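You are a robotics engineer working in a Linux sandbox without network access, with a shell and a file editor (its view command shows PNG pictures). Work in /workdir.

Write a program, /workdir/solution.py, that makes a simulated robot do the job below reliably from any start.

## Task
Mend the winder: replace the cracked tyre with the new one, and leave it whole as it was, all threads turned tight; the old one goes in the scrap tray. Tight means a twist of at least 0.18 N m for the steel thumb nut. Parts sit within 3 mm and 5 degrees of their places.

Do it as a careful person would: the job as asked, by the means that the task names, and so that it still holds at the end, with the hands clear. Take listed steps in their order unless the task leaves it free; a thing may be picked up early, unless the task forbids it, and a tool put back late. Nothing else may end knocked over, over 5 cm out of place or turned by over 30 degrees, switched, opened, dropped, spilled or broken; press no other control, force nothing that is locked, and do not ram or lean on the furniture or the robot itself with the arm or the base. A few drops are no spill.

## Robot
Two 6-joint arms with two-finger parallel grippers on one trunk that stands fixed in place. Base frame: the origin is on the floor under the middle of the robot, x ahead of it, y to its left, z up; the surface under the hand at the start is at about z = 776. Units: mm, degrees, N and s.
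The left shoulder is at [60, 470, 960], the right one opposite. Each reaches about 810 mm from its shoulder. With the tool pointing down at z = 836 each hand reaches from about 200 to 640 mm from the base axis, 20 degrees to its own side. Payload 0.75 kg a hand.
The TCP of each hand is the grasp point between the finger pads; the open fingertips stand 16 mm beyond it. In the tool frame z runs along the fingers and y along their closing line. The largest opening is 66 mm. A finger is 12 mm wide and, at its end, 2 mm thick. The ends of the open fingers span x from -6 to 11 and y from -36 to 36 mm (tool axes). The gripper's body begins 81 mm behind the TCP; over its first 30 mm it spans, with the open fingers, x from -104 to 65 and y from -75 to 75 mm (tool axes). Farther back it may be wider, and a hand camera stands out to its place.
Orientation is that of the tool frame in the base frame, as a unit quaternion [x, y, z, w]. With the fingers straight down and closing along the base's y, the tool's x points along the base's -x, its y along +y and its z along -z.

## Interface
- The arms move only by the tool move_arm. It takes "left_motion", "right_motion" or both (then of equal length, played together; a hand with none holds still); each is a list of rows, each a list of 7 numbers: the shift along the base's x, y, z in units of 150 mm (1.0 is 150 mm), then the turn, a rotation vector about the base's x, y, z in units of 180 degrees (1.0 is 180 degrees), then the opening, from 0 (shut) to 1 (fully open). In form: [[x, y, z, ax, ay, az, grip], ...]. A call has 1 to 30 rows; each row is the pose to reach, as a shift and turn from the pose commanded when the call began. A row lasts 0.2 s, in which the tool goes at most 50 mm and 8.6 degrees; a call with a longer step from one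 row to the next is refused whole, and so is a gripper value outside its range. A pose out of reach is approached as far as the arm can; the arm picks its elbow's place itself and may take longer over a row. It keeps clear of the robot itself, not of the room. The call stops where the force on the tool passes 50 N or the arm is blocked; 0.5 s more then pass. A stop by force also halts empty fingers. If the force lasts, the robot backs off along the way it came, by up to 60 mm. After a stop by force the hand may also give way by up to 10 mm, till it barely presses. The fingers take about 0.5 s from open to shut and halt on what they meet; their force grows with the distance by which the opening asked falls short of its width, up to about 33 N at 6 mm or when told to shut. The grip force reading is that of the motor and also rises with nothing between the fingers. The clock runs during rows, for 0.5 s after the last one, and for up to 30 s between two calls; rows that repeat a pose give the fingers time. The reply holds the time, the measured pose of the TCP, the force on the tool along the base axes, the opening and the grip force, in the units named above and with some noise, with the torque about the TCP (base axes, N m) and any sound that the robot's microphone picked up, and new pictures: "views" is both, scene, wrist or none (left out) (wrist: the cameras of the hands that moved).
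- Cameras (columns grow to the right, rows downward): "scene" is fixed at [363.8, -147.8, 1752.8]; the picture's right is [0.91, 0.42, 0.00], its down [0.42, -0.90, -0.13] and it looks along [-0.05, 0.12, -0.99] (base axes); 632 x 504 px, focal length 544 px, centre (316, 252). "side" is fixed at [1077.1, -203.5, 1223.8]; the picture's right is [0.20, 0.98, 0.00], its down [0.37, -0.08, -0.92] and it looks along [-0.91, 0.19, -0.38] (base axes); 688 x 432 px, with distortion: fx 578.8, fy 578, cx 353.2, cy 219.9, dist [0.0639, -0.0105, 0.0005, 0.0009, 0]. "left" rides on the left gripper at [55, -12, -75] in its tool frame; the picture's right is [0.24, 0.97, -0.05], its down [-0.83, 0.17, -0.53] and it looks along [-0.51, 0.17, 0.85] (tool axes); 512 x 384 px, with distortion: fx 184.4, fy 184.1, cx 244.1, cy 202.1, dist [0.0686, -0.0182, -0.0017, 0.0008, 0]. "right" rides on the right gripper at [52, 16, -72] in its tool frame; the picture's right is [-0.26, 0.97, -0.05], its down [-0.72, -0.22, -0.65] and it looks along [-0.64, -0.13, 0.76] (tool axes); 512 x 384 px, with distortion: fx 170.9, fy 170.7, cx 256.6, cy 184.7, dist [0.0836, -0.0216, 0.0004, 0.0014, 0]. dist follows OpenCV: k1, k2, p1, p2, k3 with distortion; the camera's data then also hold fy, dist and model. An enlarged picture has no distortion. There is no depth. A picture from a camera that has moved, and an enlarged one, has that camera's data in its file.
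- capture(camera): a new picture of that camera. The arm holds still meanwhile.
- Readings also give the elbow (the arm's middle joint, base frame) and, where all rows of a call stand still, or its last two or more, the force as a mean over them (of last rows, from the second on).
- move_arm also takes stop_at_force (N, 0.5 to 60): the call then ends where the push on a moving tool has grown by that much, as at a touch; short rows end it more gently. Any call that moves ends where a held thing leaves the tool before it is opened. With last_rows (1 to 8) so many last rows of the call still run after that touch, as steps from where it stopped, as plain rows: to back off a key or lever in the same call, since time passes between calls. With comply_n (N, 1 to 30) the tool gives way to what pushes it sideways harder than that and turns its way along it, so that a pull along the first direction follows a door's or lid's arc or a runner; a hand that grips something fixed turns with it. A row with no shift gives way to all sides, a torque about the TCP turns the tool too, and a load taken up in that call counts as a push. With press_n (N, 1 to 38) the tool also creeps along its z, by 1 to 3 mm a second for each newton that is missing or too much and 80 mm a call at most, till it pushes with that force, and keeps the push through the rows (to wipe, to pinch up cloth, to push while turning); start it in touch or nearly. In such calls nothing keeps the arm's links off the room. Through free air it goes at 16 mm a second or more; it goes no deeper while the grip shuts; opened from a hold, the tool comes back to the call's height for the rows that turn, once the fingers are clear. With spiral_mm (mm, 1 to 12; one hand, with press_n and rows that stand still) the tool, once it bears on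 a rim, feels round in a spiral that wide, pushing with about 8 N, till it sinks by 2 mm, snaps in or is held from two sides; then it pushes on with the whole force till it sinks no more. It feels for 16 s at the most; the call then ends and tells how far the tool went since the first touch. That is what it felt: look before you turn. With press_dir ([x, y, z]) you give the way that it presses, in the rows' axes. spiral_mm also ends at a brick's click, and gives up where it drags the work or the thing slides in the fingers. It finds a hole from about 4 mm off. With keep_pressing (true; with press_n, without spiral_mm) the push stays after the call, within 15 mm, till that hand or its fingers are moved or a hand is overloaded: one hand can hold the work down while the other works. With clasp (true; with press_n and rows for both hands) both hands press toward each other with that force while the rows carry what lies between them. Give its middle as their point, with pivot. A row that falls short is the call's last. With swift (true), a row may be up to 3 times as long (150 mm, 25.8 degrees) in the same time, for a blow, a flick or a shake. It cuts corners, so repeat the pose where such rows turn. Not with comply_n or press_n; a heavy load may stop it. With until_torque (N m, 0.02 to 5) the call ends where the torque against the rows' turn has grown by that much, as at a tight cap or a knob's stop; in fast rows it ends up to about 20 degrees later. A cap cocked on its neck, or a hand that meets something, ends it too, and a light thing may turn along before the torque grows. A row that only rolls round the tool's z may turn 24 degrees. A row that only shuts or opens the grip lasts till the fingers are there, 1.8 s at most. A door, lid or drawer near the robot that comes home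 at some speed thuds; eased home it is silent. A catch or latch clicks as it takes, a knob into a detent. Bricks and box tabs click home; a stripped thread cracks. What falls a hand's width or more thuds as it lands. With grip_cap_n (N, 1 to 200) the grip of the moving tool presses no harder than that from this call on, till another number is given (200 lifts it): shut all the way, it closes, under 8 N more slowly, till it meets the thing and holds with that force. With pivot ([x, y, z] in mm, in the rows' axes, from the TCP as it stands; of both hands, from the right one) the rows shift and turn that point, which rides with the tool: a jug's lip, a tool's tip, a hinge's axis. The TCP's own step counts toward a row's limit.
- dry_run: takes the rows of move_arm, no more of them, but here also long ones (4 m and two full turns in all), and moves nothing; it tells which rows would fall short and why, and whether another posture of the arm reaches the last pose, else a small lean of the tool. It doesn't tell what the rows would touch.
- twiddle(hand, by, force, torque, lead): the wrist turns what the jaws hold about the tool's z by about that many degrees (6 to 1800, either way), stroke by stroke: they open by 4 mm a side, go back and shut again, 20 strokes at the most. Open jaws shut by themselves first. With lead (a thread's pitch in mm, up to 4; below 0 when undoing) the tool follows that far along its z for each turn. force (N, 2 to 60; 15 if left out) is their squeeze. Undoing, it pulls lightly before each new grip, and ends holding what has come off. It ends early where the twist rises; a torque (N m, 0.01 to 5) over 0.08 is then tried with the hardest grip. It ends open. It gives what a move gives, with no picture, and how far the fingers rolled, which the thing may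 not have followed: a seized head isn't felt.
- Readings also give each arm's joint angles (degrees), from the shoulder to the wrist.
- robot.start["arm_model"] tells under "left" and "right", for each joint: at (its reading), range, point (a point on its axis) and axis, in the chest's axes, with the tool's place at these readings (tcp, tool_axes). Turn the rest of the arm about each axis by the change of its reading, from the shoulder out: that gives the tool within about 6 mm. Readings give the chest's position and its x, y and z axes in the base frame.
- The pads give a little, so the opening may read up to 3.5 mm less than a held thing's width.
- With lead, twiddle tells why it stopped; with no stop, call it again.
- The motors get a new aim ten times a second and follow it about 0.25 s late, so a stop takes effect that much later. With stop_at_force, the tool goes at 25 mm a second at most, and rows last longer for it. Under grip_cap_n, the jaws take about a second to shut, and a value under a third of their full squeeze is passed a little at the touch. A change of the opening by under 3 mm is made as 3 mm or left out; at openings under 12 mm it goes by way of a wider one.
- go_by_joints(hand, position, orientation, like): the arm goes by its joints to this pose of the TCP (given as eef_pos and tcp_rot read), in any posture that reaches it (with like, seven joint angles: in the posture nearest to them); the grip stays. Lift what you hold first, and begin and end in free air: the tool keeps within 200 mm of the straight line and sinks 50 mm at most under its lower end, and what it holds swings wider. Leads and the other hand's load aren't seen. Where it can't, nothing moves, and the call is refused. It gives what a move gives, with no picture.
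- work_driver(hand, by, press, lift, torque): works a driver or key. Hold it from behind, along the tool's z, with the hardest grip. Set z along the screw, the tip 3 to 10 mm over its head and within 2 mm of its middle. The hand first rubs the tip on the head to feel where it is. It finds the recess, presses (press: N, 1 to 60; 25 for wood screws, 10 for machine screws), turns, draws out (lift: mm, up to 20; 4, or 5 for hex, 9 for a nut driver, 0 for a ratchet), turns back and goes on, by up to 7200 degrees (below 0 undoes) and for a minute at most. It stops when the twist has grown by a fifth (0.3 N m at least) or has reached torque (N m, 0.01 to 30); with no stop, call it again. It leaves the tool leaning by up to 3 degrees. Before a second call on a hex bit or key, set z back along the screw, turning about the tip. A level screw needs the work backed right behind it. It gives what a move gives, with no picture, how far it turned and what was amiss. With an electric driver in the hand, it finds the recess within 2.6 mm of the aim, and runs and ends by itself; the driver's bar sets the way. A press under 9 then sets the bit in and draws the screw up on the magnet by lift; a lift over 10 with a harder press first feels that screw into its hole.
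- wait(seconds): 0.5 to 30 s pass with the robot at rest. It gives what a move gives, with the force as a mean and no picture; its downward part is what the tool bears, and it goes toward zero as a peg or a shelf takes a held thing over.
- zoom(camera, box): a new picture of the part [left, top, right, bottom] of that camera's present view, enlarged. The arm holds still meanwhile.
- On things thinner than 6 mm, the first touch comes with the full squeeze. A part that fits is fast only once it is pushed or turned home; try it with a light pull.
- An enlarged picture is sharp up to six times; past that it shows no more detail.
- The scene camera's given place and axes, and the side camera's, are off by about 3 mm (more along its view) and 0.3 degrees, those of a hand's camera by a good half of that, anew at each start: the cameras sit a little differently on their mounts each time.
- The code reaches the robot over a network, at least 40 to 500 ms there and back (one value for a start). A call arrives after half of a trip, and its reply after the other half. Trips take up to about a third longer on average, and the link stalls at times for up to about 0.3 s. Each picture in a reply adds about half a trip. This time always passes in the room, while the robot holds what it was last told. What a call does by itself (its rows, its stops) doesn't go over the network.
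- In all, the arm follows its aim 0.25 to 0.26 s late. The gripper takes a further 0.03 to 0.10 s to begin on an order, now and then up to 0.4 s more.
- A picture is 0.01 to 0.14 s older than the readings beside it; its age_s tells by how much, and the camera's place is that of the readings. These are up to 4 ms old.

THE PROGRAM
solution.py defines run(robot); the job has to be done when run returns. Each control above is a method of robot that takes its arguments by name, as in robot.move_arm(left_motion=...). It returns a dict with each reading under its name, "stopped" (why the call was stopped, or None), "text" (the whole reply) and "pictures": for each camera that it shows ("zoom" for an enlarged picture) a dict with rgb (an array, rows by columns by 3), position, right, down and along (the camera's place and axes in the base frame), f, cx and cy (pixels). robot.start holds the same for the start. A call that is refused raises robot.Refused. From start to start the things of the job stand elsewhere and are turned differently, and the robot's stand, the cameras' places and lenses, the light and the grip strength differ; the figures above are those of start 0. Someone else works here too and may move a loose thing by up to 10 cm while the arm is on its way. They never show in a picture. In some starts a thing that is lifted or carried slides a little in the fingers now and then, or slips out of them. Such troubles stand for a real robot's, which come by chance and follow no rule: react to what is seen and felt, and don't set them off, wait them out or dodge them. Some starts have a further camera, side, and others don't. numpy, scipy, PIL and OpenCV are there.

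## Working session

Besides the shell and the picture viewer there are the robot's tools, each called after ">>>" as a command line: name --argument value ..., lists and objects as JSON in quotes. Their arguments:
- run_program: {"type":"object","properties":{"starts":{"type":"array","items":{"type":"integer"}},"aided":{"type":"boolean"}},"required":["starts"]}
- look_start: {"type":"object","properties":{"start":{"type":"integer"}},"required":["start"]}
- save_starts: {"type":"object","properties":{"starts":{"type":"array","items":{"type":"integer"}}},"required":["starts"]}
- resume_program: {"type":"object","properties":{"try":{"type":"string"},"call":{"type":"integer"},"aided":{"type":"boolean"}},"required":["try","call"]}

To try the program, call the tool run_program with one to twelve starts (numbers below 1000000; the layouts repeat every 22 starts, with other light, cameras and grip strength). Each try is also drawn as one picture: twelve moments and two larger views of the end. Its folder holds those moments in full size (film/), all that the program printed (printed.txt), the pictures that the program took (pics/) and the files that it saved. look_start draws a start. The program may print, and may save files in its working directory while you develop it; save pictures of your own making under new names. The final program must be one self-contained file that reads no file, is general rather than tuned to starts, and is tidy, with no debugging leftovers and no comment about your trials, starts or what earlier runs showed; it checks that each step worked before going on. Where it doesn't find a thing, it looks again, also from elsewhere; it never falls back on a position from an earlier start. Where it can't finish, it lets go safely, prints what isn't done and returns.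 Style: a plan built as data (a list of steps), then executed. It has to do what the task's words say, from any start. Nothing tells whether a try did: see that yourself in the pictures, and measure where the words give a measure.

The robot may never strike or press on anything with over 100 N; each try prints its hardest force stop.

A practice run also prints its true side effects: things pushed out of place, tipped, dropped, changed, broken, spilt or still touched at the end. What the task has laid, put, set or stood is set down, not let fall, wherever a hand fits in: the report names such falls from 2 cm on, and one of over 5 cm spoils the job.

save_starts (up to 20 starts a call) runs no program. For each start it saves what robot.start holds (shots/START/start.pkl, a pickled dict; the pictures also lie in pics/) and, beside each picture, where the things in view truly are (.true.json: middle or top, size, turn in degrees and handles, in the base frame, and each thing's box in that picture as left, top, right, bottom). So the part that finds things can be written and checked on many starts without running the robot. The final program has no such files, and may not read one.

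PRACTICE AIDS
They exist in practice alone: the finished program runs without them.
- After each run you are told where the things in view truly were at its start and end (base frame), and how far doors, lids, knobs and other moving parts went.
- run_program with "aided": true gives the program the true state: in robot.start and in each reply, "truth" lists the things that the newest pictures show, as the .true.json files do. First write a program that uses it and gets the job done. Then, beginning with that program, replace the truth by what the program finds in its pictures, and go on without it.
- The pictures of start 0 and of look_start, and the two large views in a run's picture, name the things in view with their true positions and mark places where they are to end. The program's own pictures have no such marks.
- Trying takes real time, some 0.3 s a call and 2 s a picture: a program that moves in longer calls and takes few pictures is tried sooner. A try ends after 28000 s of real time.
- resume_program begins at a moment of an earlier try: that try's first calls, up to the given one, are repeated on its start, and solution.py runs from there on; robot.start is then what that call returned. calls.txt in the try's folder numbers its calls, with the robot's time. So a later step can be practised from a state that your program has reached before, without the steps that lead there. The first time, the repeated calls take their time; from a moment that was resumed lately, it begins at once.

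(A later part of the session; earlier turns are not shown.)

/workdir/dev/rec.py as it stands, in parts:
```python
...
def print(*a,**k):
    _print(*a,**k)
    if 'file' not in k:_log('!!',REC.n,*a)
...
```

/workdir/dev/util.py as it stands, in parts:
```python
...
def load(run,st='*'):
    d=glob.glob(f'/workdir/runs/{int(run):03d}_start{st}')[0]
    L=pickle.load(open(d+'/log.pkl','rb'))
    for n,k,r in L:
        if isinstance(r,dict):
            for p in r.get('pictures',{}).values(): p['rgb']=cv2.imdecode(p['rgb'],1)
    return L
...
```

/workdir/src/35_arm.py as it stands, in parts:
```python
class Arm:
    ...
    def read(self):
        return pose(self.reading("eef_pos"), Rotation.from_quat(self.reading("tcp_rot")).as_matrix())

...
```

View /workdir/m.png

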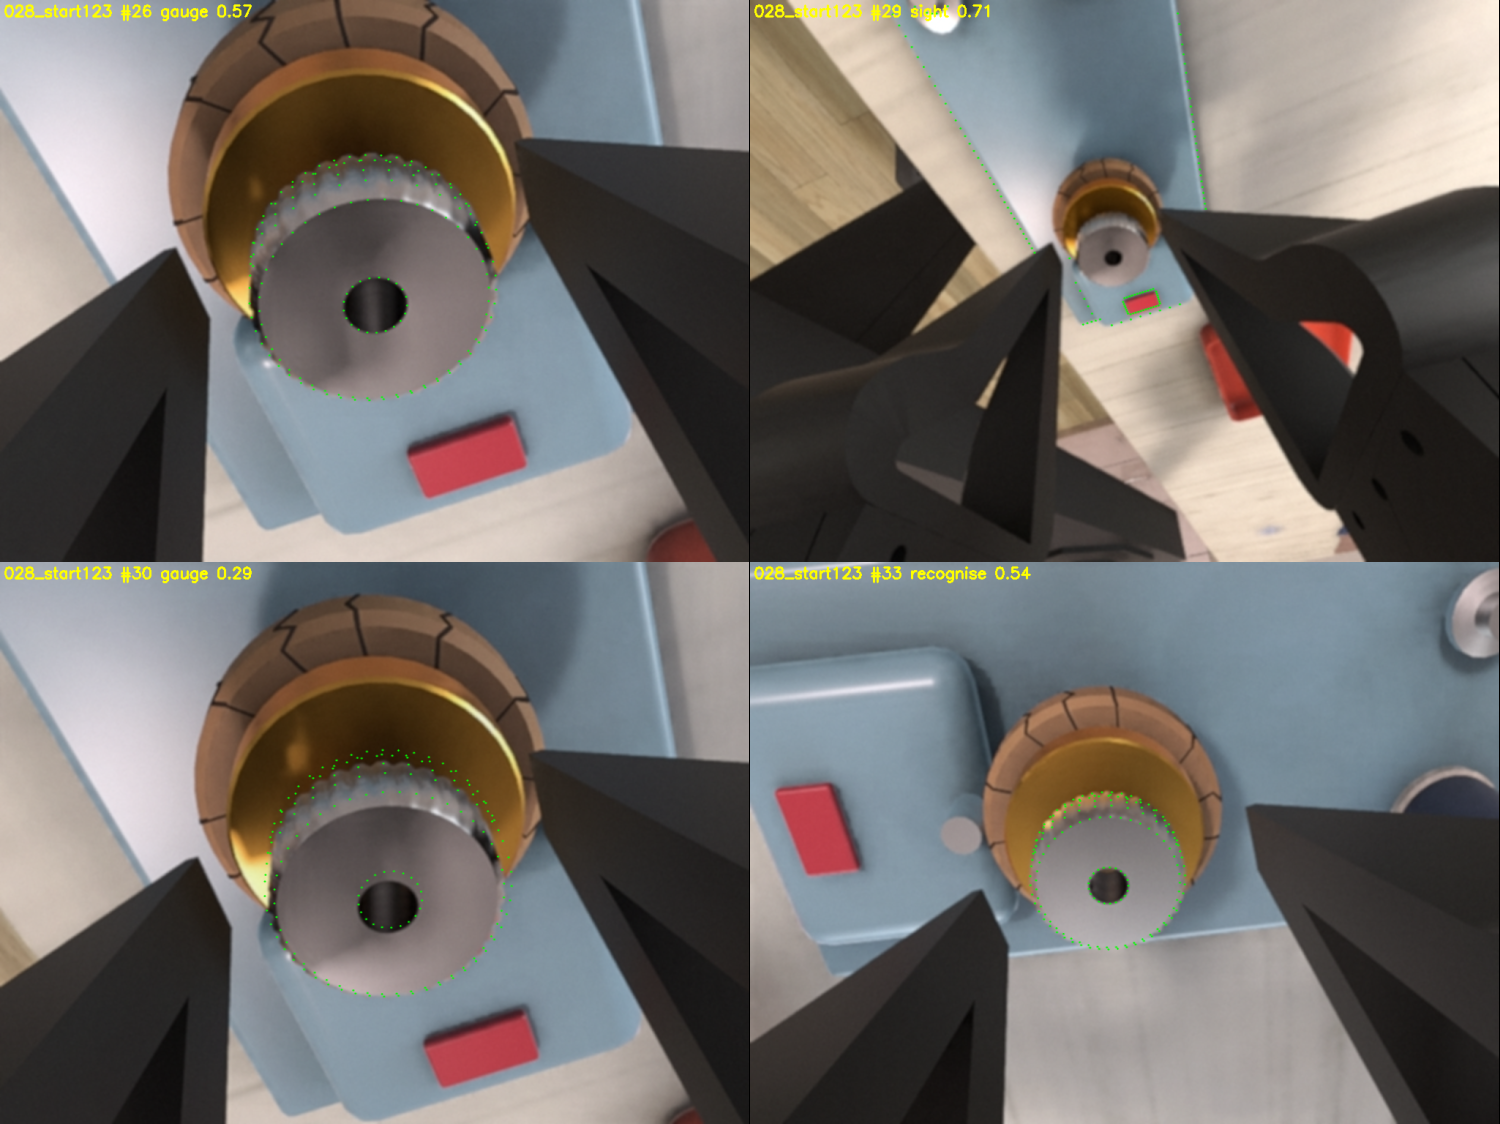

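```bash
cd /workdir && python3 - <<'E'
import re,glob,numpy as np
np.set_printoptions(precision=2,suppress=True,linewidth=200)
for d in sorted(glob.glob('runs/02[78]_*')):
    L=open(d+'/trace.txt').read().split('\n');R=[];s=None
    for i,l in enumerate(L):
        m=re.search(r'fit#\d+ sight (\S+) (\S+) n(\d+)',l)
        if m:s=list(map(float,m.groups()))
        m=re.search(r'fit#\d+ gauge (\S+) (\S+) n(\d+) moved \[(.*?)\]',l)
        if m and float(L[i+1].split()[-1])>53:
            v=np.array(m[4].split(),float);R.append(s+[float(m[1]),np.hypot(*v[:2]),abs(v[2])])
    R=np.array(R);print(d[-3:],len(R),'min',R.min(0)[:4],'med',np.median(R,0),'max',R.max(0)[4:])
E
grep -B9 "fingers missed" runs/028_start125/trace.txt | grep -v fit | cut -c1-170;  grep -B9 "get there" runs/028_start130/trace.txt | cut -c1-170
```

```text
110 20 min [  0.78   0.2  143.     0.52] med [  0.8    0.68 285.5    0.6    0.14   0.2 ] max [0.36 0.3 ]
111 21 min [  0.78   0.48 170.     0.53] med [  0.83   0.69 269.     0.61   0.14   0.1 ] max [0.28 0.7 ]
112 18 min [  0.75   0.57 138.     0.49] med [  0.8    0.69 220.5    0.63   0.25   0.15] max [0.72 0.6 ]
113 17 min [  0.8    0.66 103.     0.6 ] med [  0.81   0.69 221.     0.63   0.22   0.2 ] max [0.58 1.2 ]
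114 19 min [  0.77   0.64 119.     0.54] med [  0.84   0.73 185.     0.64   0.22   0.1 ] max [1.17 0.5 ]
115 21 min [  0.74   0.6  178.     0.59] med [  0.8    0.65 255.     0.63   0.14   0.2 ] max [0.51 0.7 ]
116 20 min [  0.78   0.6  183.     0.53] med [  0.84   0.76 256.     0.66   0.14   0.15] max [0.45 0.4 ]
117 19 min [  0.76   0.29 146.     0.57] med [  0.81   0.67 254.     0.63   0.14   0.1 ] max [0.32 0.5 ]
118 16 min [  0.72   0.56 148.     0.5 ] med [  0.81   0.68 231.     0.62   0.1    0.1 ] max [0.5 0.7]
119 17 min [  0.78   0.63 126.     0.56] med [  0.8    0.68 224.     0.61   0.32   0.2 ] max [0.89 0.6 ]
120 15 min [ 0.78  0.37 89.    0.55] med [  0.81   0.66 175.     0.61   0.2    0.1 ] max [0.41 0.5 ]
121 18 min [  0.79   0.64 190.     0.61] med [  0.82   0.71 259.     0.65   0.12   0.1 ] max [0.54 0.3 ]
122 18 min [  0.79   0.67 148.     0.58] med [  0.82   0.71 258.5    0.62   0.14   0.2 ] max [0.95 1.1 ]
123 9 min [  0.71   0.28 119.     0.29] med [  0.81   0.64 129.     0.58   0.78   0.2 ] max [3.03 1.7 ]
124 20 min [  0.75   0.62 142.     0.56] med [  0.81   0.67 232.5    0.62   0.32   0.2 ] max [1.35 1.3 ]
125 17 min [  0.77   0.2  152.     0.6 ] med [  0.79   0.65 276.     0.63   0.1    0.1 ] max [0.28 0.5 ]
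126 19 min [  0.72   0.57 150.     0.56] med [  0.84   0.72 240.     0.63   0.1    0.2 ] max [0.85 2.1 ]
127 18 min [  0.76   0.61 213.     0.55] med [  0.83   0.69 264.5    0.63   0.2    0.2 ] max [0.54 0.9 ]
128 19 min [  0.74   0.6  206.     0.56] med [  0.76   0.66 234.     0.61   0.1    0.1 ] max [0.28 0.4 ]
129 20 min [  0.8    0.64 136.     0.59] med [  0.84   0.72 259.     0.61   0.22   0.1 ] max [0.72 0.4 ]
130 20 min [  0.76   0.55 160.     0.55] med [  0.81   0.73 242.     0.62   0.14   0.15] max [0.5 0.4]
131 17 min [  0.75   0.63 187.     0.58] med [  0.82   0.74 268.     0.61   0.1    0.1 ] max [0.2 0.3]
 195 sight err [ 0.   0.   0.8 -0.2  0.6 -0. ] W [469.7  75.8 773.3] -92.5
 196 settle 1 calls miss [ 0.2 -0.  -0.5 -0.1  0.2 -0.1] r [-3.3 -4.1 81.3] tilt [18.3 24.4] j6 -0 F[10.1 15.   0. ] tw 0.01 w 48.0 sp 34
 197 sight err [ 0.   0.   1.3 -0.1  0.7  0. ] W [470.6  76.  773.3] -93.0
 198 travel miss [ 1.3 -0.1  3.2  0.3 -0.2  0.2] r [-4.5 -4.  65.2] tilt [18.2 23.9] j6 0 F[-16.1 -21.1   0.9] tw -0.07 w 48.0 sp 34
 202 settle 4 calls miss [ 0.6 -0.3  0.5  0.2 -0.4 -0.3] r [-3.8 -3.8 65.9] tilt [17.8 24.2] j6 -1 F[-0.3  0.4 -2. ] tw -0.01 w 48.0 sp 33
 203 set_grip r [-4.7 -3.3 65.7] tilt [18.  24.1] j6 -0 F[ 7.4 12.7  0.3] tw -0.12 w 43.5 sp 33 32.8
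 204 set_grip r [-3.5 -4.8 64.8] tilt [17.9 24.2] j6 -0 F[11.3 16.7 -0.2] tw 0.01 w 48.6 sp 34 0.5
!! 204 lay the clamp disc aside: the fingers missed the clamp disc
--
 212 sight err [ 0.   0.   1.1 -0.1  0.6 -0. ] W [469.7  75.9 773.3] -92.6
 213 settle 1 calls miss [-0.1  0.4 -1.4  0.1  0.2 -0.1] r [-3.  -4.6 82.2] tilt [18.3 24.2] j6 -0 F[ 4.2  5.6 -0.2] tw -0.08 w 48.6 sp 33
 214 sight err [ 0.   0.   1.1 -0.2  0.6 -0. ] W [470.1  75.8 773.3] -92.6
 215 travel miss [ 1.4 -0.1  1.6  0.3 -0.4 -0. ] r [-4.5 -4.  66.9] tilt [17.9 24. ] j6 -0 F[-2.2 -2.8  3.7] tw 0.00 w 48.6 sp 33
 216 settle 1 calls miss [-0.4  0.4 -0.2  0.2 -0.1 -0.2] r [-2.7 -4.5 66.7] tilt [18.1 24.2] j6 -0 F[11.  17.2  1. ] tw -0.09 w 48.6 sp 34
 217 set_grip r [-4.3 -3.2 66.3] tilt [18.  24.2] j6 -0 F[-1.9 -2.8 -0.2] tw 0.00 w 43.5 sp 33 32.7
 218 set_grip r [-3.5 -5.  66. ] tilt [18.1 24. ] j6 -0 F[-6.2 -7.3 -1.2] tw 0.02 w 48.6 sp 34 0.1
!! 218 lay the clamp disc aside: the fingers missed the clamp disc
 294 sight err [ 0.   0.  -0.4  1.2  1.2  0. ] W [444.3 -94.6 785.7] -84.7
 295    fit#68 inspect_load 0.80 0.44 n92 moved [-0.1 -0.   0.1] [ 0.1  0.  -0. ]
 295 inspect_load in hand [ 6.7  0.3 18. ] [-31.   -0.4] [-0.5 -0.2 52.4] tilt [-0.   0.2]
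 296 settle 1 calls miss [ 0.3  0.1  0.6  0.6  0.4 -0. ] l [-2.7  3.2 68.5] tilt [ 17.5 -26.3] j6 -1 F[  9.9 -14.5   1. ] tw 0.02 w 45.9 sp 38
 305 creep 9 calls left 6.4 l [-2.1  3.2 59.7] tilt [ 17.8 -26.6] j6 -2 F[ 1.4 -3.4  9.4] tw -0.12 w 45.9 sp 40
 306    fit#69 sight 0.78 0.51 n106 moved [-0.5  0.7 -0.1] [ 0.1  0.1 -0. ]
 306 sight err [ 0.   0.  -0.4  1.2  1.1  0. ] W [445.1 -94.  785.7] -84.7
 307    fit#70 inspect_load 0.33 0.06 n93 moved [ 3.1 -2.  -3.5] [2.6 2.1 0. ]
 307 inspect_load in hand [ 6.7  0.3 18. ] [-31.   -0.4] [-0.2 -1.  41.1] tilt [-0.9  0.9]
!! 323 fit the new tyre: the left arm doesn't get there
--
 356 sight err [ 0.   0.  -0.3  1.1  0.9  0. ] W [439.2 -89.  785.7] -85.1
 357    fit#82 inspect_load 0.77 0.36 n88 moved [-0.  0. -0.] [ 0.1 -0.   0. ]
 357 inspect_load in hand [ 6.9  0.2 17.1] [-34.1  -0.1] [ 0.   0.  50.5] tilt [-0.3 -0.1]
 357 settle 0 calls miss [ 0.   0.  -0.2 -0.1  0.3  0.1] l [-2.8  3.7 68.4] tilt [ 19.2 -28.2] j6 -1 F[-6.1  8.2 -1.3] tw -0.11 w 45.7 sp 54
 369 creep 12 calls left 5.2 l [-1.7  2.7 57.7] tilt [ 19.9 -28.7] j6 -1 F[-3.7  6.7  9.6] tw -0.07 w 45.7 sp 56
 370    fit#83 sight 0.72 0.34 n101 moved [ 0.8  2.3 -0.4] [0.1 0.1 0.3]
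 370 sight err [0.  0.  0.1 1.1 0.8 0. ] W [441.7 -89.8 785.7] -84.9
 371    fit#84 inspect_load 0.63 0.39 n88 moved [ 0. -0.  0.] [-0.   0.1 -0. ]
 371 inspect_load in hand [ 6.9  0.2 17.1] [-34.1  -0. ] [-1.1 -0.5 40.3] tilt [-1.   0.8]
!! 386 fit the new tyre: the left arm doesn't get there
```

```bash
cd /workdir && sed -n '/^== 5/,/^== 6/p' runs/028_start130/trace.txt | grep -v "fit#\|sight err" | cut -c1-150 | sed -n '1,200p' | grep -v travel; python3 - <<'E'
import pickle,numpy as np
np.set_printoptions(precision=2,suppress=True,linewidth=200)
L=pickle.load(open('runs/028_start130/log.pkl','rb'))
for i in list(range(303,326)):
    n,k,r=L[i]
    m=k.get('left_motion');print(i,n,None if m is None else (np.array(m[-1])*[150,150,150,180,180,180,66])[:6],r.get('left_eef_pos'),r.get('left_ft_force'),r.get('left_joint angles'),r.get('stopped'))
E
```

```text
== 5 fit the new tyre call 257
 258 best_grasp left (-16, 32) new tyre [ 76.6 291.1  -6.3] tilt [0.1 0.4] 0 []
 263 set_grip l [ -6.2   7.3 130.8] tilt [ 15.1 -22.6] j6 -0 F[-0.3  0.3  0.6] tw -0.03 w 62.1 sp 7 0.1
 265 set_grip l [ -6.4   7.  130.8] tilt [ 15.1 -22.6] j6 -0 F[ 3.1 -4.   2.7] tw -0.02 w 36.0 sp 6 0.1
 266 calibrate_camera mount [ 50.2 -17.8 -77.5]
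 267 calibrate table 785.7 size 1.038 mount [ 50.2 -17.8 -77.5]
 269 recognise new tyre (array([532.7, 181.8, 800.4]), '1', '0.92 0.82') []
 270 best_grasp left (0, 32) new tyre [ 90.3 277.    9.3] tilt [ 1.1 -0.7] 1 []
 273 recognise new tyre (array([532.6, 181.6, 800.5]), '1', '0.86 0.68') []
 275 settle 2 calls miss [ 0.4  0.   0.6 -0.2 -0.5  0.3] l [ 86.  279.   43.8] tilt [ 25.4 -15.8] j6 -5 F[ 0.5 -2.3 -2. ] tw -0.12 w 61.0 sp 164
 276 recognise new tyre (array([532.8, 181.8, 800.4]), '1', '0.83 0.69') []
 280 settle 3 calls miss [-0.3  0.8 -0.3  0.3  0.  -0.1] l [ 86.9 278.4  28.9] tilt [ 26. -16.] j6 -5 F[-0.3 -1.1 -1.6] tw -0.07 w 61.0 sp 166
 281 set_grip l [ 87.  279.1  28.8] tilt [ 25.9 -16. ] j6 -5 F[-2.6  0.5  1. ] tw -0.10 w 45.9 sp 166 33.2
 285 inspect_load in hand [ 6.7  0.3 18.1] [-31.   -0.4] [-1.  -0.1 81.1] tilt [ 0.2 -0.3]
 286 settle 0 calls miss [-0.5  0.4  0.1 -0.1 -0.1 -0.1] l [-2.   3.  94.3] tilt [ 17.1 -25.7] j6 -1 F[ 2.5 -4.6  5. ] tw 0.01 w 45.9 sp 34
 288 settle 0 calls miss [-0.8  0.9 -1.6 -0.1 -0.1 -0.3] l [-1.7  2.5 76.5] tilt [ 17.2 -25.7] j6 -1 F[ 1.5 -2.1  4. ] tw 0.00 w 45.9 sp 34
 291 inspect_load in hand [ 6.7  0.3 18.1] [-30.9  -0.4] [ 0.5 -0.6 57.2] tilt [0.1 0.2]
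 293 settle 2 calls miss [ 0.2  0.2 -0.9  0.3  0.1  0. ] l [-2.6  3.1 70.7] tilt [ 17.2 -26. ] j6 -1 F[-1.3  2.1 -0.8] tw 0.00 w 45.9 sp 36
 295 inspect_load in hand [ 6.7  0.3 18. ] [-31.   -0.4] [-0.5 -0.2 52.4] tilt [-0.   0.2]
 296 settle 1 calls miss [ 0.3  0.1  0.6  0.6  0.4 -0. ] l [-2.7  3.2 68.5] tilt [ 17.5 -26.3] j6 -1 F[  9.9 -14.5   1. ] tw 0.02 w 45.9 sp 38
 305 creep 9 calls left 6.4 l [-2.1  3.2 59.7] tilt [ 17.8 -26.6] j6 -2 F[ 1.4 -3.4  9.4] tw -0.12 w 45.9 sp 40
 307 inspect_load in hand [ 6.7  0.3 18. ] [-31.   -0.4] [-0.2 -1.  41.1] tilt [-0.9  0.9]
!! 323 fit the new tyre: the left arm doesn't get there
 326 creep 3 calls left 0.0 l [-7.6  7.3 60.7] tilt [ 18.7 -27.2] j6 -1 F[-10.7  15.8  -1.3] tw -0.08 w 45.7 sp 50
 328 inspect_load in hand [ 6.7  0.3 18. ] [-31.   -0.4] [-0.7 -0.6 42.7] tilt [-1.7  2. ]
 338 creep 10 calls left 0.3 l [-4.7  4.1 65.4] tilt [ 18.1 -27. ] j6 -1 F[-0.6  1.9 -7.8] tw -0.04 w 45.7 sp 48
 340 inspect_load in hand [ 6.8  0.2 17.2] [-34.   -0.1] [-0.8 -0.4 46.8] tilt [ 1.1 -1.5]
 342 creep 2 calls left 0.4 l [-3.7  3.1 68.4] tilt [ 18.  -26.9] j6 -1 F[-1.6  2.  -9.2] tw -0.09 w 45.7 sp 47
 347 inspect_load in hand [ 6.9  0.2 17.1] [-34.1  -0.1] [ 6.7 -3.1 81. ] tilt [ 2.3 -3.6]
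 348 settle 0 calls miss [-0.7  0.  -0.  -0.2  0.   0.3] l [-2.1  3.7 93.4] tilt [ 18.9 -28.2] j6 -2 F[ 15.3 -22.3  -2.5] tw -0.12 w 45.7 sp 52
 350 settle 0 calls miss [ 0.3  0.4 -0.1 -0.1 -0.2 -0. ] l [-3.1  3.4 74.1] tilt [ 18.9 -28.2] j6 -1 F[ 0.9 -2.2  3.5] tw -0.01 w 45.7 sp 54
 353 inspect_load in hand [ 6.9  0.2 17.1] [-34.   -0.1] [-0.8  0.  56.4] tilt [0.3 0.2]
 355 settle 2 calls miss [ 0.4  0.1  0.4 -0.1  0.   0.1] l [-3.2  3.6 68.3] tilt [ 19.  -28.2] j6 -1 F[-6.1  8.2 -1.3] tw -0.11 w 45.7 sp 54
 357 inspect_load in hand [ 6.9  0.2 17.1] [-34.1  -0.1] [ 0.   0.  50.5] tilt [-0.3 -0.1]
 357 settle 0 calls miss [ 0.   0.  -0.2 -0.1  0.3  0.1] l [-2.8  3.7 68.4] tilt [ 19.2 -28.2] j6 -1 F[-6.1  8.2 -1.3] tw -0.11 w 45.7 sp 54
 369 creep 12 calls left 5.2 l [-1.7  2.7 57.7] tilt [ 19.9 -28.7] j6 -1 F[-3.7  6.7  9.6] tw -0.07 w 45.7 sp 56
 371 inspect_load in hand [ 6.9  0.2 17.1] [-34.1  -0. ] [-1.1 -0.5 40.3] tilt [-1.   0.8]
!! 386 fit the new tyre: the left arm doesn't get there
 392 creep 6 calls left -2.1 l [-6.7  5.9 62.5] tilt [ 20.5 -29.7] j6 -1 F[-13.6  17.6  -2.1] tw -0.07 w 45.7 sp 63
 394 inspect_load in hand [ 6.9  0.2 16.5] [-36.8   0.5] [-1.  -0.2 45.2] tilt [ 0.7 -0.5]
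 403 creep 9 calls left 0.1 l [-5.   5.  66.8] tilt [ 19.9 -29.3] j6 -1 F[-1.3  2.4 -8.3] tw -0.07 w 45.7 sp 62
 405 inspect_load in hand [ 7.   0.1 16.4] [-36.8   0.3] [-0.9  0.3 49.3] tilt [ 1.1 -1.5]
 406 creep 1 calls left -1.0 l [-3.   3.4 69. ] tilt [ 19.9 -29.2] j6 -1 F[-1.4  0.8 -7.9] tw -0.04 w 45.7 sp 61
 411 inspect_load in hand [ 7.1  0.1 16.2] [-36.9   0.4] [ 2.9 -1.9 83.9] tilt [ 2.7 -3.7]
 412 settle 0 calls miss [-0.4  1.1 -0.8 -0.1 -0.1 -0.1] l [-2.5  3.  93.3] tilt [ 20.9 -30.4] j6 -1 F[ 14.8 -19.   -3.9] tw -0.02 w 45.7 sp 67
 414 settle 0 calls miss [ 0.1  1.1 -1.6 -0.3 -0.1  0.1] l [-3.   3.  74.6] tilt [ 20.8 -30.3] j6 -1 F[ 3.1 -3.6  4.2] tw -0.06 w 45.7 sp 68
 417 inspect_load in hand [ 7.1  0.1 16.2] [-36.9   0.3] [-0.7 -1.2 58.2] tilt [ 0.2 -0.1]
 418 settle 1 calls miss [-0.2 -0.1 -1.  -0.1 -0.1  0.2] l [-2.8  4.2 68.8] tilt [ 20.7 -30.4] j6 -1 F[ 1.8 -1.6  4.1] tw -0.09 w 45.7 sp 70
 420 inspect_load in hand [ 7.1  0.1 16.3] [-36.9   0.4] [-0.6  0.9 50.9] tilt [-0.3  0.7]
 422 settle 2 calls miss [ 0.4  0.3 -0.2  0.   0.4  0.1] l [-3.4  3.8 67.5] tilt [ 21.1 -30.4] j6 -1 F[ 0.7 -0.8 -1.3] tw -0.07 w 45.7 sp 67
 430 creep 8 calls left 12.0 l [-3.   2.5 63.5] tilt [ 21.1 -31. ] j6 -1 F[ 0.1 -2.5  9.8] tw -0.06 w 45.7 sp 68
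 432 inspect_load in hand [ 6.9  0.2 16.6] [-37.2   0.3] [-0.8 -1.6 48. ] tilt [-0.7  0.9]
 439 creep 7 calls left -2.4 l [-3.9  2.6 72.1] tilt [ 21.4 -31. ] j6 -1 F[ 3.9 -4.5 -5.9] tw -0.09 w 45.7 sp 65
 441 inspect_load in hand [ 6.9  0.2 16.6] [-37.3   0.3] [ 1.3 -2.7 54.1] tilt [ 0.2 -0.8]
 443 settle 2 calls miss [-0.3  0.6 -1.3  0.2 -0.3 -0.5] l [-3.1  3.8 69.3] tilt [ 21.1 -30.7] j6 -0 F[ 3.5 -4.  -0.8] tw -0.01 w 45.7 sp 70
 445 inspect_load in hand [ 6.9  0.2 16.5] [-37.4   0.3] [-1.1 -0.  53.2] tilt [0.2 0.7]
 448 settle 3 calls miss [ 0.3 -0.1  0.8 -0.   0.3  0.4] l [-3.6  4.5 66.5] tilt [ 21.2 -31. ] j6 -1 F[-6.5  9.1 -3.1] tw -0.11 w 45.7 sp 69
 458 creep 10 calls left 5.5 l [-1.3  2.3 57. ] tilt [ 21.5 -31.3] j6 -1 F[-11.1  14.    9.3] tw -0.06 w 45.7 sp 68
 460 inspect_load in hand [ 7.   0.1 16.4] [-37.5   0.3] [ 1.  -0.4 39. ] tilt [-0.6  0.1]
 461 bear 0 l [-2.7  4.1 56. ] tilt [ 21.5 -30.9] j6 -1 F[-5.   7.1 -0.9] tw 0.06 w 45.7 sp 68
 462 set_grip l [-3.3  3.7 56.3] tilt [ 21.3 -31. ] j6 -1 F[-2.9  3.3  0.3] tw -0.10 w 60.9 sp 68 0.0
 465 gauge [-0.6 -0.2 39. ] tilt [ 0.4 -0.2] level 37.62
   cpu 17
== 6 put the clamp disc back call 465
303 move_arm [-0.28  0.48 -2.19  0.07  0.04  0.  ] [442.4, -91.8, 849.0] [6.2, -9.9, 8.6] [55.3, 53.0, 0.0, 52.5, 2.5, 39.3, -1.7] None
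304 move_arm [-0.01  0.   -2.19  0.03  0.02 -0.  ] [441.9, -91.1, 846.0] [2.7, -4.1, 8.4] [55.3, 53.2, 0.0, 52.8, 2.5, 39.1, -1.7] None
305 move_arm [-0.01  0.   -2.2   0.03  0.02 -0.  ] [442.2, -91.4, 845.9] [1.4, -3.4, 9.4] [55.3, 53.2, 0.0, 52.8, 2.5, 38.9, -1.7] None
306 capture None None None None None
307 zoom None None None None None
308 move_arm [-0.01  0.01 -2.2   0.03  0.02 -0.  ] [442.3, -91.5, 845.8] [-5.0, 6.4, 10.2] [55.3, 53.2, 0.0, 52.9, 2.5, 38.8, -1.7] None
309 move_arm [-0.09  0.08 -2.2   0.03  0.02 -0.  ] [442.9, -91.8, 845.7] [-0.7, 0.2, 11.7] [55.3, 53.2, 0.0, 53.0, 2.5, 38.4, -1.7] None
310 move_arm [-0.46  0.3  -2.19  0.06  0.04 -0.01] [443.3, -92.3, 845.5] [-3.3, 4.3, 12.5] [55.3, 53.3, 0.0, 53.0, 2.6, 38.1, -1.7] None
311 move_arm [-0.72  0.61 -2.18  0.09  0.06 -0.01] [443.3, -92.5, 844.2] [-3.8, 5.5, 10.7] [55.3, 53.3, 0.0, 53.2, 2.3, 37.7, -1.5] None
312 move_arm [-0.75  0.75 -2.17  0.1   0.07 -0.01] [443.4, -92.6, 844.0] [5.0, -7.3, 15.0] [55.3, 53.3, 0.0, 53.2, 2.2, 37.6, -1.4] None
313 move_arm [-0.83  0.83 -2.17  0.1   0.07 -0.01] [443.5, -92.6, 844.0] [3.6, -7.4, 14.3] [55.3, 53.3, 0.0, 53.3, 2.5, 37.5, -1.4] None
314 move_arm [-0.88  0.84 -2.16  0.1   0.07 -0.01] [443.5, -92.5, 843.8] [10.8, -14.3, 16.1] [55.3, 53.1, 0.0, 54.0, 2.6, 36.6, -1.4] None
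315 move_arm [-0.91  0.85 -2.16  0.1   0.07 -0.01] [443.6, -92.4, 843.7] [9.6, -14.4, 15.6] [55.3, 52.9, 0.0, 54.5, 2.6, 36.0, -1.3] None
316 move_arm [-1.    0.82 -2.15  0.1   0.07 -0.01] [443.5, -92.3, 843.7] [13.3, -18.1, 15.3] [55.3, 52.8, 0.0, 54.8, 2.6, 35.6, -1.2] None
317 move_arm [-0.95  0.79 -2.15  0.1   0.07 -0.01] [443.5, -92.1, 843.7] [15.4, -21.0, 15.3] [55.3, 52.6, 0.0, 55.4, 2.6, 35.0, -1.1] None
318 move_arm [-0.98  0.7  -2.15  0.09  0.07 -0.01] [443.3, -91.8, 843.2] [14.9, -21.6, 15.0] [55.3, 52.3, 0.0, 55.9, 2.6, 34.4, -1.1] None
319 move_arm [-0.88  0.56 -2.15  0.08  0.06 -0.01] [443.1, -91.6, 843.1] [10.4, -13.4, 14.9] [55.4, 52.2, 0.0, 56.2, 2.0, 34.1, -0.2] None
320 move_arm [-0.8   0.44 -2.15  0.07  0.05 -0.01] [443.1, -91.2, 843.5] [16.2, -21.2, 17.0] [55.4, 52.1, 0.0, 56.5, 1.9, 33.8, 0.0] None
321 move_arm [-0.82  0.22 -2.16  0.06  0.04 -0.01] [443.0, -91.1, 843.5] [15.6, -20.0, 18.5] [55.4, 52.0, 0.0, 56.8, 1.9, 33.6, 0.1] None
322 move_arm [-0.78  0.17 -2.16  0.05  0.04 -0.01] [443.0, -91.0, 843.3] [5.7, -6.6, 18.1] [55.4, 51.8, 0.0, 57.2, 1.9, 33.0, 0.0] None
323 move_arm [-0.8   0.14 -2.16  0.05  0.04 -0.01] [442.9, -90.9, 843.3] [1.4, -1.5, 18.1] [55.4, 51.8, 0.0, 57.2, 2.0, 33.0, -0.2] None
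324 move_arm [ 2.84 -4.12 37.41 -2.46 -1.7  -0.  ] [439.2, -87.5, 843.6] [15.1, -18.1, 4.4] [55.5, 50.9, 0.0, 58.6, 2.1, 33.2, -0.6] None
325 move_arm [ 2.62 -2.54 10.21 -0.73 -0.52  0.02] [438.1, -86.3, 843.8] [0.1, 1.4, 0.0] [55.6, 50.8, 0.0, 58.6, 1.6, 33.8, -0.3] None
```

```bash
cd /workdir && sed -n '/^== 3/,/^== 4/p' runs/027_start116/trace.txt | grep "best_grasp\|recognise cl" | cut -c1-150; for d in runs/02[78]_*; do echo ${d: -3} $(grep -B9 "set_grip.* 3[0-9]\.[0-9]$" $d/trace.txt >/dev/null; grep best_grasp $d/trace.txt | awk '{print substr($3,1,1) $4 $5 substr($6,1,2)}' | awk 'NR%2==0' | tr '\n' ' '); done; python3 - <<'E'
import re,glob
for d in sorted(glob.glob('runs/02[0-8]_*')):
    try:t=open(d+'/trace.txt').read()
    except:continue
    for k in (5,6):
        m=re.search(rf'== {k} (.*?)== {k+1}',t,re.S)
        if not m:continue
        L=[l for l in m[1].split('\n') if re.search('creep|inspect_load in|gauge \[|set_grip',l)]
        if len(L)>3 and 'creep' in L[-3]:
            print(d[5:],k,L[-4][17:],'|',' '.join(L[-3].split()[2:6]),re.search(r'F\[.*?\]',L[-3])[0],L[-1][-12:])
E
```

```text
 186 best_grasp right (-16, -24) clamp disc [ 0.   0.  49.3] tilt [0. 0.] 0 []
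 190 best_grasp right (-16, -24) clamp disc [ 0.   0.  49.3] tilt [0. 0.] 0 []
 201 best_grasp right (-16, -24) clamp disc [ 0.   0.  49.3] tilt [-0. -0.] 0 []
 205 best_grasp right (-16, -24) clamp disc [ 0.   0.  49.3] tilt [-0.  0.] 0 []
 245 recognise clamp disc (array([ 452.6, -176.5,  775.7]), '1', '0.87 0.82') []
110 r(72,-24)cl l(0,20)cr r(0,0)ne r(88,-4)cl r(0,0)th
111 l(8,20)cl l(32,0)cr r(0,8)ne l(0,0)cl l(0,0)th
112 r(-8,16)cl l(0,20)cr r(56,4)ne r(0,-4)cl r(0,0)th
113 l(0,28)cl r(8,16)cr l(88,0)ne l(64,4)cl l(0,0)th
114 r(-16,-24)cl r(0,0)cr r(-56,44)ne r(64,-4)cl r(0,0)th
115 r(-16,16)cl r(0,0)cr l(0,20)ne l(0,12)ne r(16,0)cl r(0,0)th
116 r(-16,-24)cl r(-16,-24)cl r(0,0)cr l(8,-4)ne r(0,0)cl r(0,0)th
117 l(0,28)cl r(0,24)cr l(0,0)ne l(24,0)cl l(0,0)th
118 r(16,16)cl l(0,20)cr r(0,0)ne r(-56,0)cl r(-40,0)th
119 l(-8,24)cl r(0,0)cr l(24,20)ne r(-16,0)cl r(0,0)th
120 l(80,-28)cl l(0,0)cr r(0,0)ne l(-56,0)cl l(-24,8)cl l(-24,8)cl l(0,0)th
121 r(-8,24)cl r(0,0)cr r(0,32)ne r(16,0)cl r(-8,4)th
122 l(-8,28)cl l(0,8)cr r(-32,-16)ne r(-32,28)ne r(48,4)cl r(0,0)th
123 r(0,0)th r(0,0)th r(0,0)th r(0,0)th r(0,0)th r(0,0)th r(0,0)th r(0,0)th r(0,0)th r(0,0)th
124 r(-16,24)cl r(0,0)cr r(-8,12)ne r(32,0)cl r(-16,4)th r(-24,4)th
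125 r(0,32)cl r(0,32)cl l(8,28)cl r(0,32)cr l(0,8)ne l(16,0)cl l(24,4)th
126 l(8,20)cl l(-8,4)cr r(0,12)ne l(48,4)cl l(48,4)th
127 r(8,20)cl l(0,12)cr r(0,0)ne r(0,0)cl r(16,0)cl r(0,0)th
128 l(0,20)cl r(0,16)cr l(0,0)ne l(24,0)cl l(24,0)cl l(0,0)th
129 r(-16,24)cl l(0,12)cr r(-88,-20)ne r(-16,0)cl r(0,0)th
130 r(0,16)cl r(0,0)cr l(0,32)ne r(-32,0)cl r(0,0)th
131 l(88,-28)cl r(0,20)cr l(-96,20)ne l(-8,0)cl l(88,-8)cl l(0,0)th
020_start12 5  in hand [ 3.6  0.1 16.6] [-4.7  0. ] [ 0.5  0.5 44.9] tilt [-0.1 -0.2] | 11 calls left 1.1 F[-2.2 -4.9 23.7]  level 36.86
021_start18 5  in hand [ 4.2 -0.1 17.3] [-5.8  0.2] [-0.1 -0.7 45.4] tilt [ 0.1 -0.9] | 12 calls left 1.5 F[-9.3 10.5 24.5]  level 37.13
023_start3 6  in hand [ 3.9 -0.  17.3] [-0.3  0.3] [ 0.4 -0.1 57.9] tilt [-0.   0.4] | 11 calls left 1.1 F[ 7.6 -9.9 22.6]  level 48.47
023_start32 5  in hand [ 8.   0.3 21.5] [-42.7   0. ] [-1.4 -1.9 41.6] tilt [-0.2  1.4] | 7 calls left 0.2 F[-8.4 11.9 19.9]  level 37.26
023_start7 6  in hand [ 3.5 -0.3 17.1] [1.5 0.1] [ 0.3  0.  56.3] tilt [-0.3  0.7] | 9 calls left 1.4 F[-1.5  1.4 23.3]  level 47.94
027_start113 6  in hand [ 3.8 -0.  17.3] [-3.  -0.4] [ 0.2 -0.7 58.2] tilt [-0.2  0.2] | 10 calls left 0.8 F[ 1.  -3.4 24.7]  level 47.54
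028_start124 6  in hand [ 4.6  0.3 16.4] [-2.9 -1.4] [ 0.4 -0.2 54.1] tilt [-0.3 -0. ] | 9 calls left 3.2 F[ 7.5  5.1 22.6]  level 48.08
028_start125 6  in hand [ 4.1  0.  17. ] [0.9 0.1] [ 0.5 -0.2 54.2] tilt [-0.3 -0.6] | 8 calls left 1.7 F[ 9.5 -8.2 23.1]  level 47.84
028_start126 6  in hand [ 5.2 -0.4 16.4] [-6.2 -0.1] [-0.3  0.2 50.7] tilt [ 2.1 -2.4] | 4 calls left 2.6 F[ 3.5 -7.2 23.3]  level 48.01
028_start127 6  in hand [ 4.2  0.3 16.5] [-2.3 -1.1] [ 0.1 -0.1 48.5] tilt [-0.1 -0.4] | 4 calls left 2.8 F[ 2.9  2.9 22.3]  level 48.04
028_start128 6  in hand [ 3.1 -0.2 22.1] [-0.7 -0.2] [ 0.2 -0.8 65.4] tilt [ 0.7 -1. ] | 13 calls left 0.5 F[ 3.3 -3.5 23.2]  level 47.90
028_start131 5  in hand [ 5.5  0.1 19.3] [-22.7  -0.1] [ 1.2 -0.7 42.7] tilt [ 1.4 -1.2] | 12 calls left 1.3 F[-5.8  6.  22.2]  level 36.76<stdin>:8: SyntaxWarning: invalid escape sequence '\['
```

```bash
cd /workdir && for d in runs/02[01]_*; do echo ${d: -3} $(grep best_grasp $d/trace.txt | awk '{print substr($3,1,1) $4 $5 substr($6,1,2)}' | awk 'NR%2==0' | tr '\n' ' '); done | head -12; cat dev/util.py | head -40; ls dev
```

```text
t12 l(-8,28)cl l(0,8)cr r(0,4)ne r(24,4)cl r(-8,-4)th
t15 l(8,20)cl r(0,28)cr
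rt2 r(-8,16)cl l(0,24)cr r(-128,4)ne r(-72,4)cl r(56,-4)th
rt8 l(0,28)cl l(0,20)cr r(40,-16)ne r(0,0)cl r(-72,0)th
t10 l(8,16)cl l(0,0)cr r(0,0)ne l(24,0)cl l(0,0)th
t11 r(-8,20)cl r(0,0)cr r(0,36)ne r(0,0)cl r(-16,20)th r(8,-4)th
t13 r(-8,20)cl r(0,0)cr l(0,16)ne r(-24,0)cl r(-24,20)th r(80,-4)th
t14 r(112,-28)cl r(0,0)cr r(-8,12)ne r(24,12)cl r(-48,16)th r(-24,-4)th
t15 l(-16,20)cl r(0,32)cr l(-96,-20)ne l(48,0)cl l(-24,-4)cl l(-56,44)cl l(-56,44)cl l(-56,44)cl l(-56,44)cl l(24,4)cl
t16 l(-16,20)cl l(-8,4)cr r(80,-28)ne l(24,0)cl l(8,-4)th
t17 r(96,-28)cl l(0,12)cr r(-72,32)ne r(56,4)cl r(0,0)th
t18 l(0,20)cl r(0,16)cr l(0,4)ne l(48,0)cl l(16,-4)th
import pickle,glob,json,sys,time
for f in sorted(glob.glob('/workdir/src/*.py')): exec(compile(open(f).read(),f,'exec'))
np.set_printoptions(precision=2,suppress=True,linewidth=200)
def load(run,st='*'):
    d=glob.glob(f'/workdir/runs/{int(run):03d}_start{st}')[0]
    L=pickle.load(open(d+'/log.pkl','rb'))
    for n,k,r in L:
        if isinstance(r,dict):
            for p in r.get('pictures',{}).values(): p['rgb']=cv2.imdecode(p['rgb'],1)
    return L
def tool(r,S): return pose(r[S+'_eef_pos'],Rotation.from_quat(r[S+'_tcp_rot']).as_matrix())
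def draw(view,items,k=2,text='',crop=None):
    im=cv2.resize(np.ascontiguousarray(view.rgb[:,:,::-1]),None,fx=k,fy=k,interpolation=cv2.INTER_CUBIC)
    for (solids,T),col in zip(items,[(0,255,0),(255,0,255),(0,255,255),(0,0,255)]):
        p,t,o=visible_outline(view,solids,T)
        for u in (view.project(apply(T,p))+.5)*k-.5: cv2.circle(im,(int(u[0]*8),int(u[1]*8)),6,col,-1,cv2.LINE_AA,3)
    if crop is not None: im=np.ascontiguousarray(im[int(crop[1]*k):int(crop[3]*k),int(crop[0]*k):int(crop[2]*k)])
    cv2.putText(im,text,(5,22),0,.7,(0,255,255),2)
    return im
def sheet(ims,cols=3,w=640,out='/workdir/m.png',ratio=.75):
    h=int(w*ratio);o=[]
    for im in ims:
        k=min(w/im.shape[1],h/im.shape[0]);im=cv2.resize(im,None,fx=k,fy=k,interpolation=cv2.INTER_AREA)
        c=np.zeros((h,w,3),np.uint8);c[:im.shape[0],:im.shape[1]]=im[:h,:w];o.append(c)
    while len(o)%cols:o.append(o[0]*0)
    cv2.imwrite(out,np.vstack([np.hstack(o[j:j+cols]) for j in range(0,len(o),cols)]))
an1.py
an2.py
an3.py
an4.py
an5.py
an6.py
bundle.py
c1.py
c2.py
cal.pkl
cand.py
e1.py
e2.py
ed.py
ev.py
f1.py
fc.py
fv.py
kin.py
lay.py
m1.py
m2.py
m3.py
m4.py
mkset.py
near.py
rec.py
refit.py
set.pkl
smoke.py
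st.py
stiff.py
sum.py
tight.py
tplot.py
tri.py
util.py
x.py
x_body.py
x_slip.py
x_strip.py
xc.py
```

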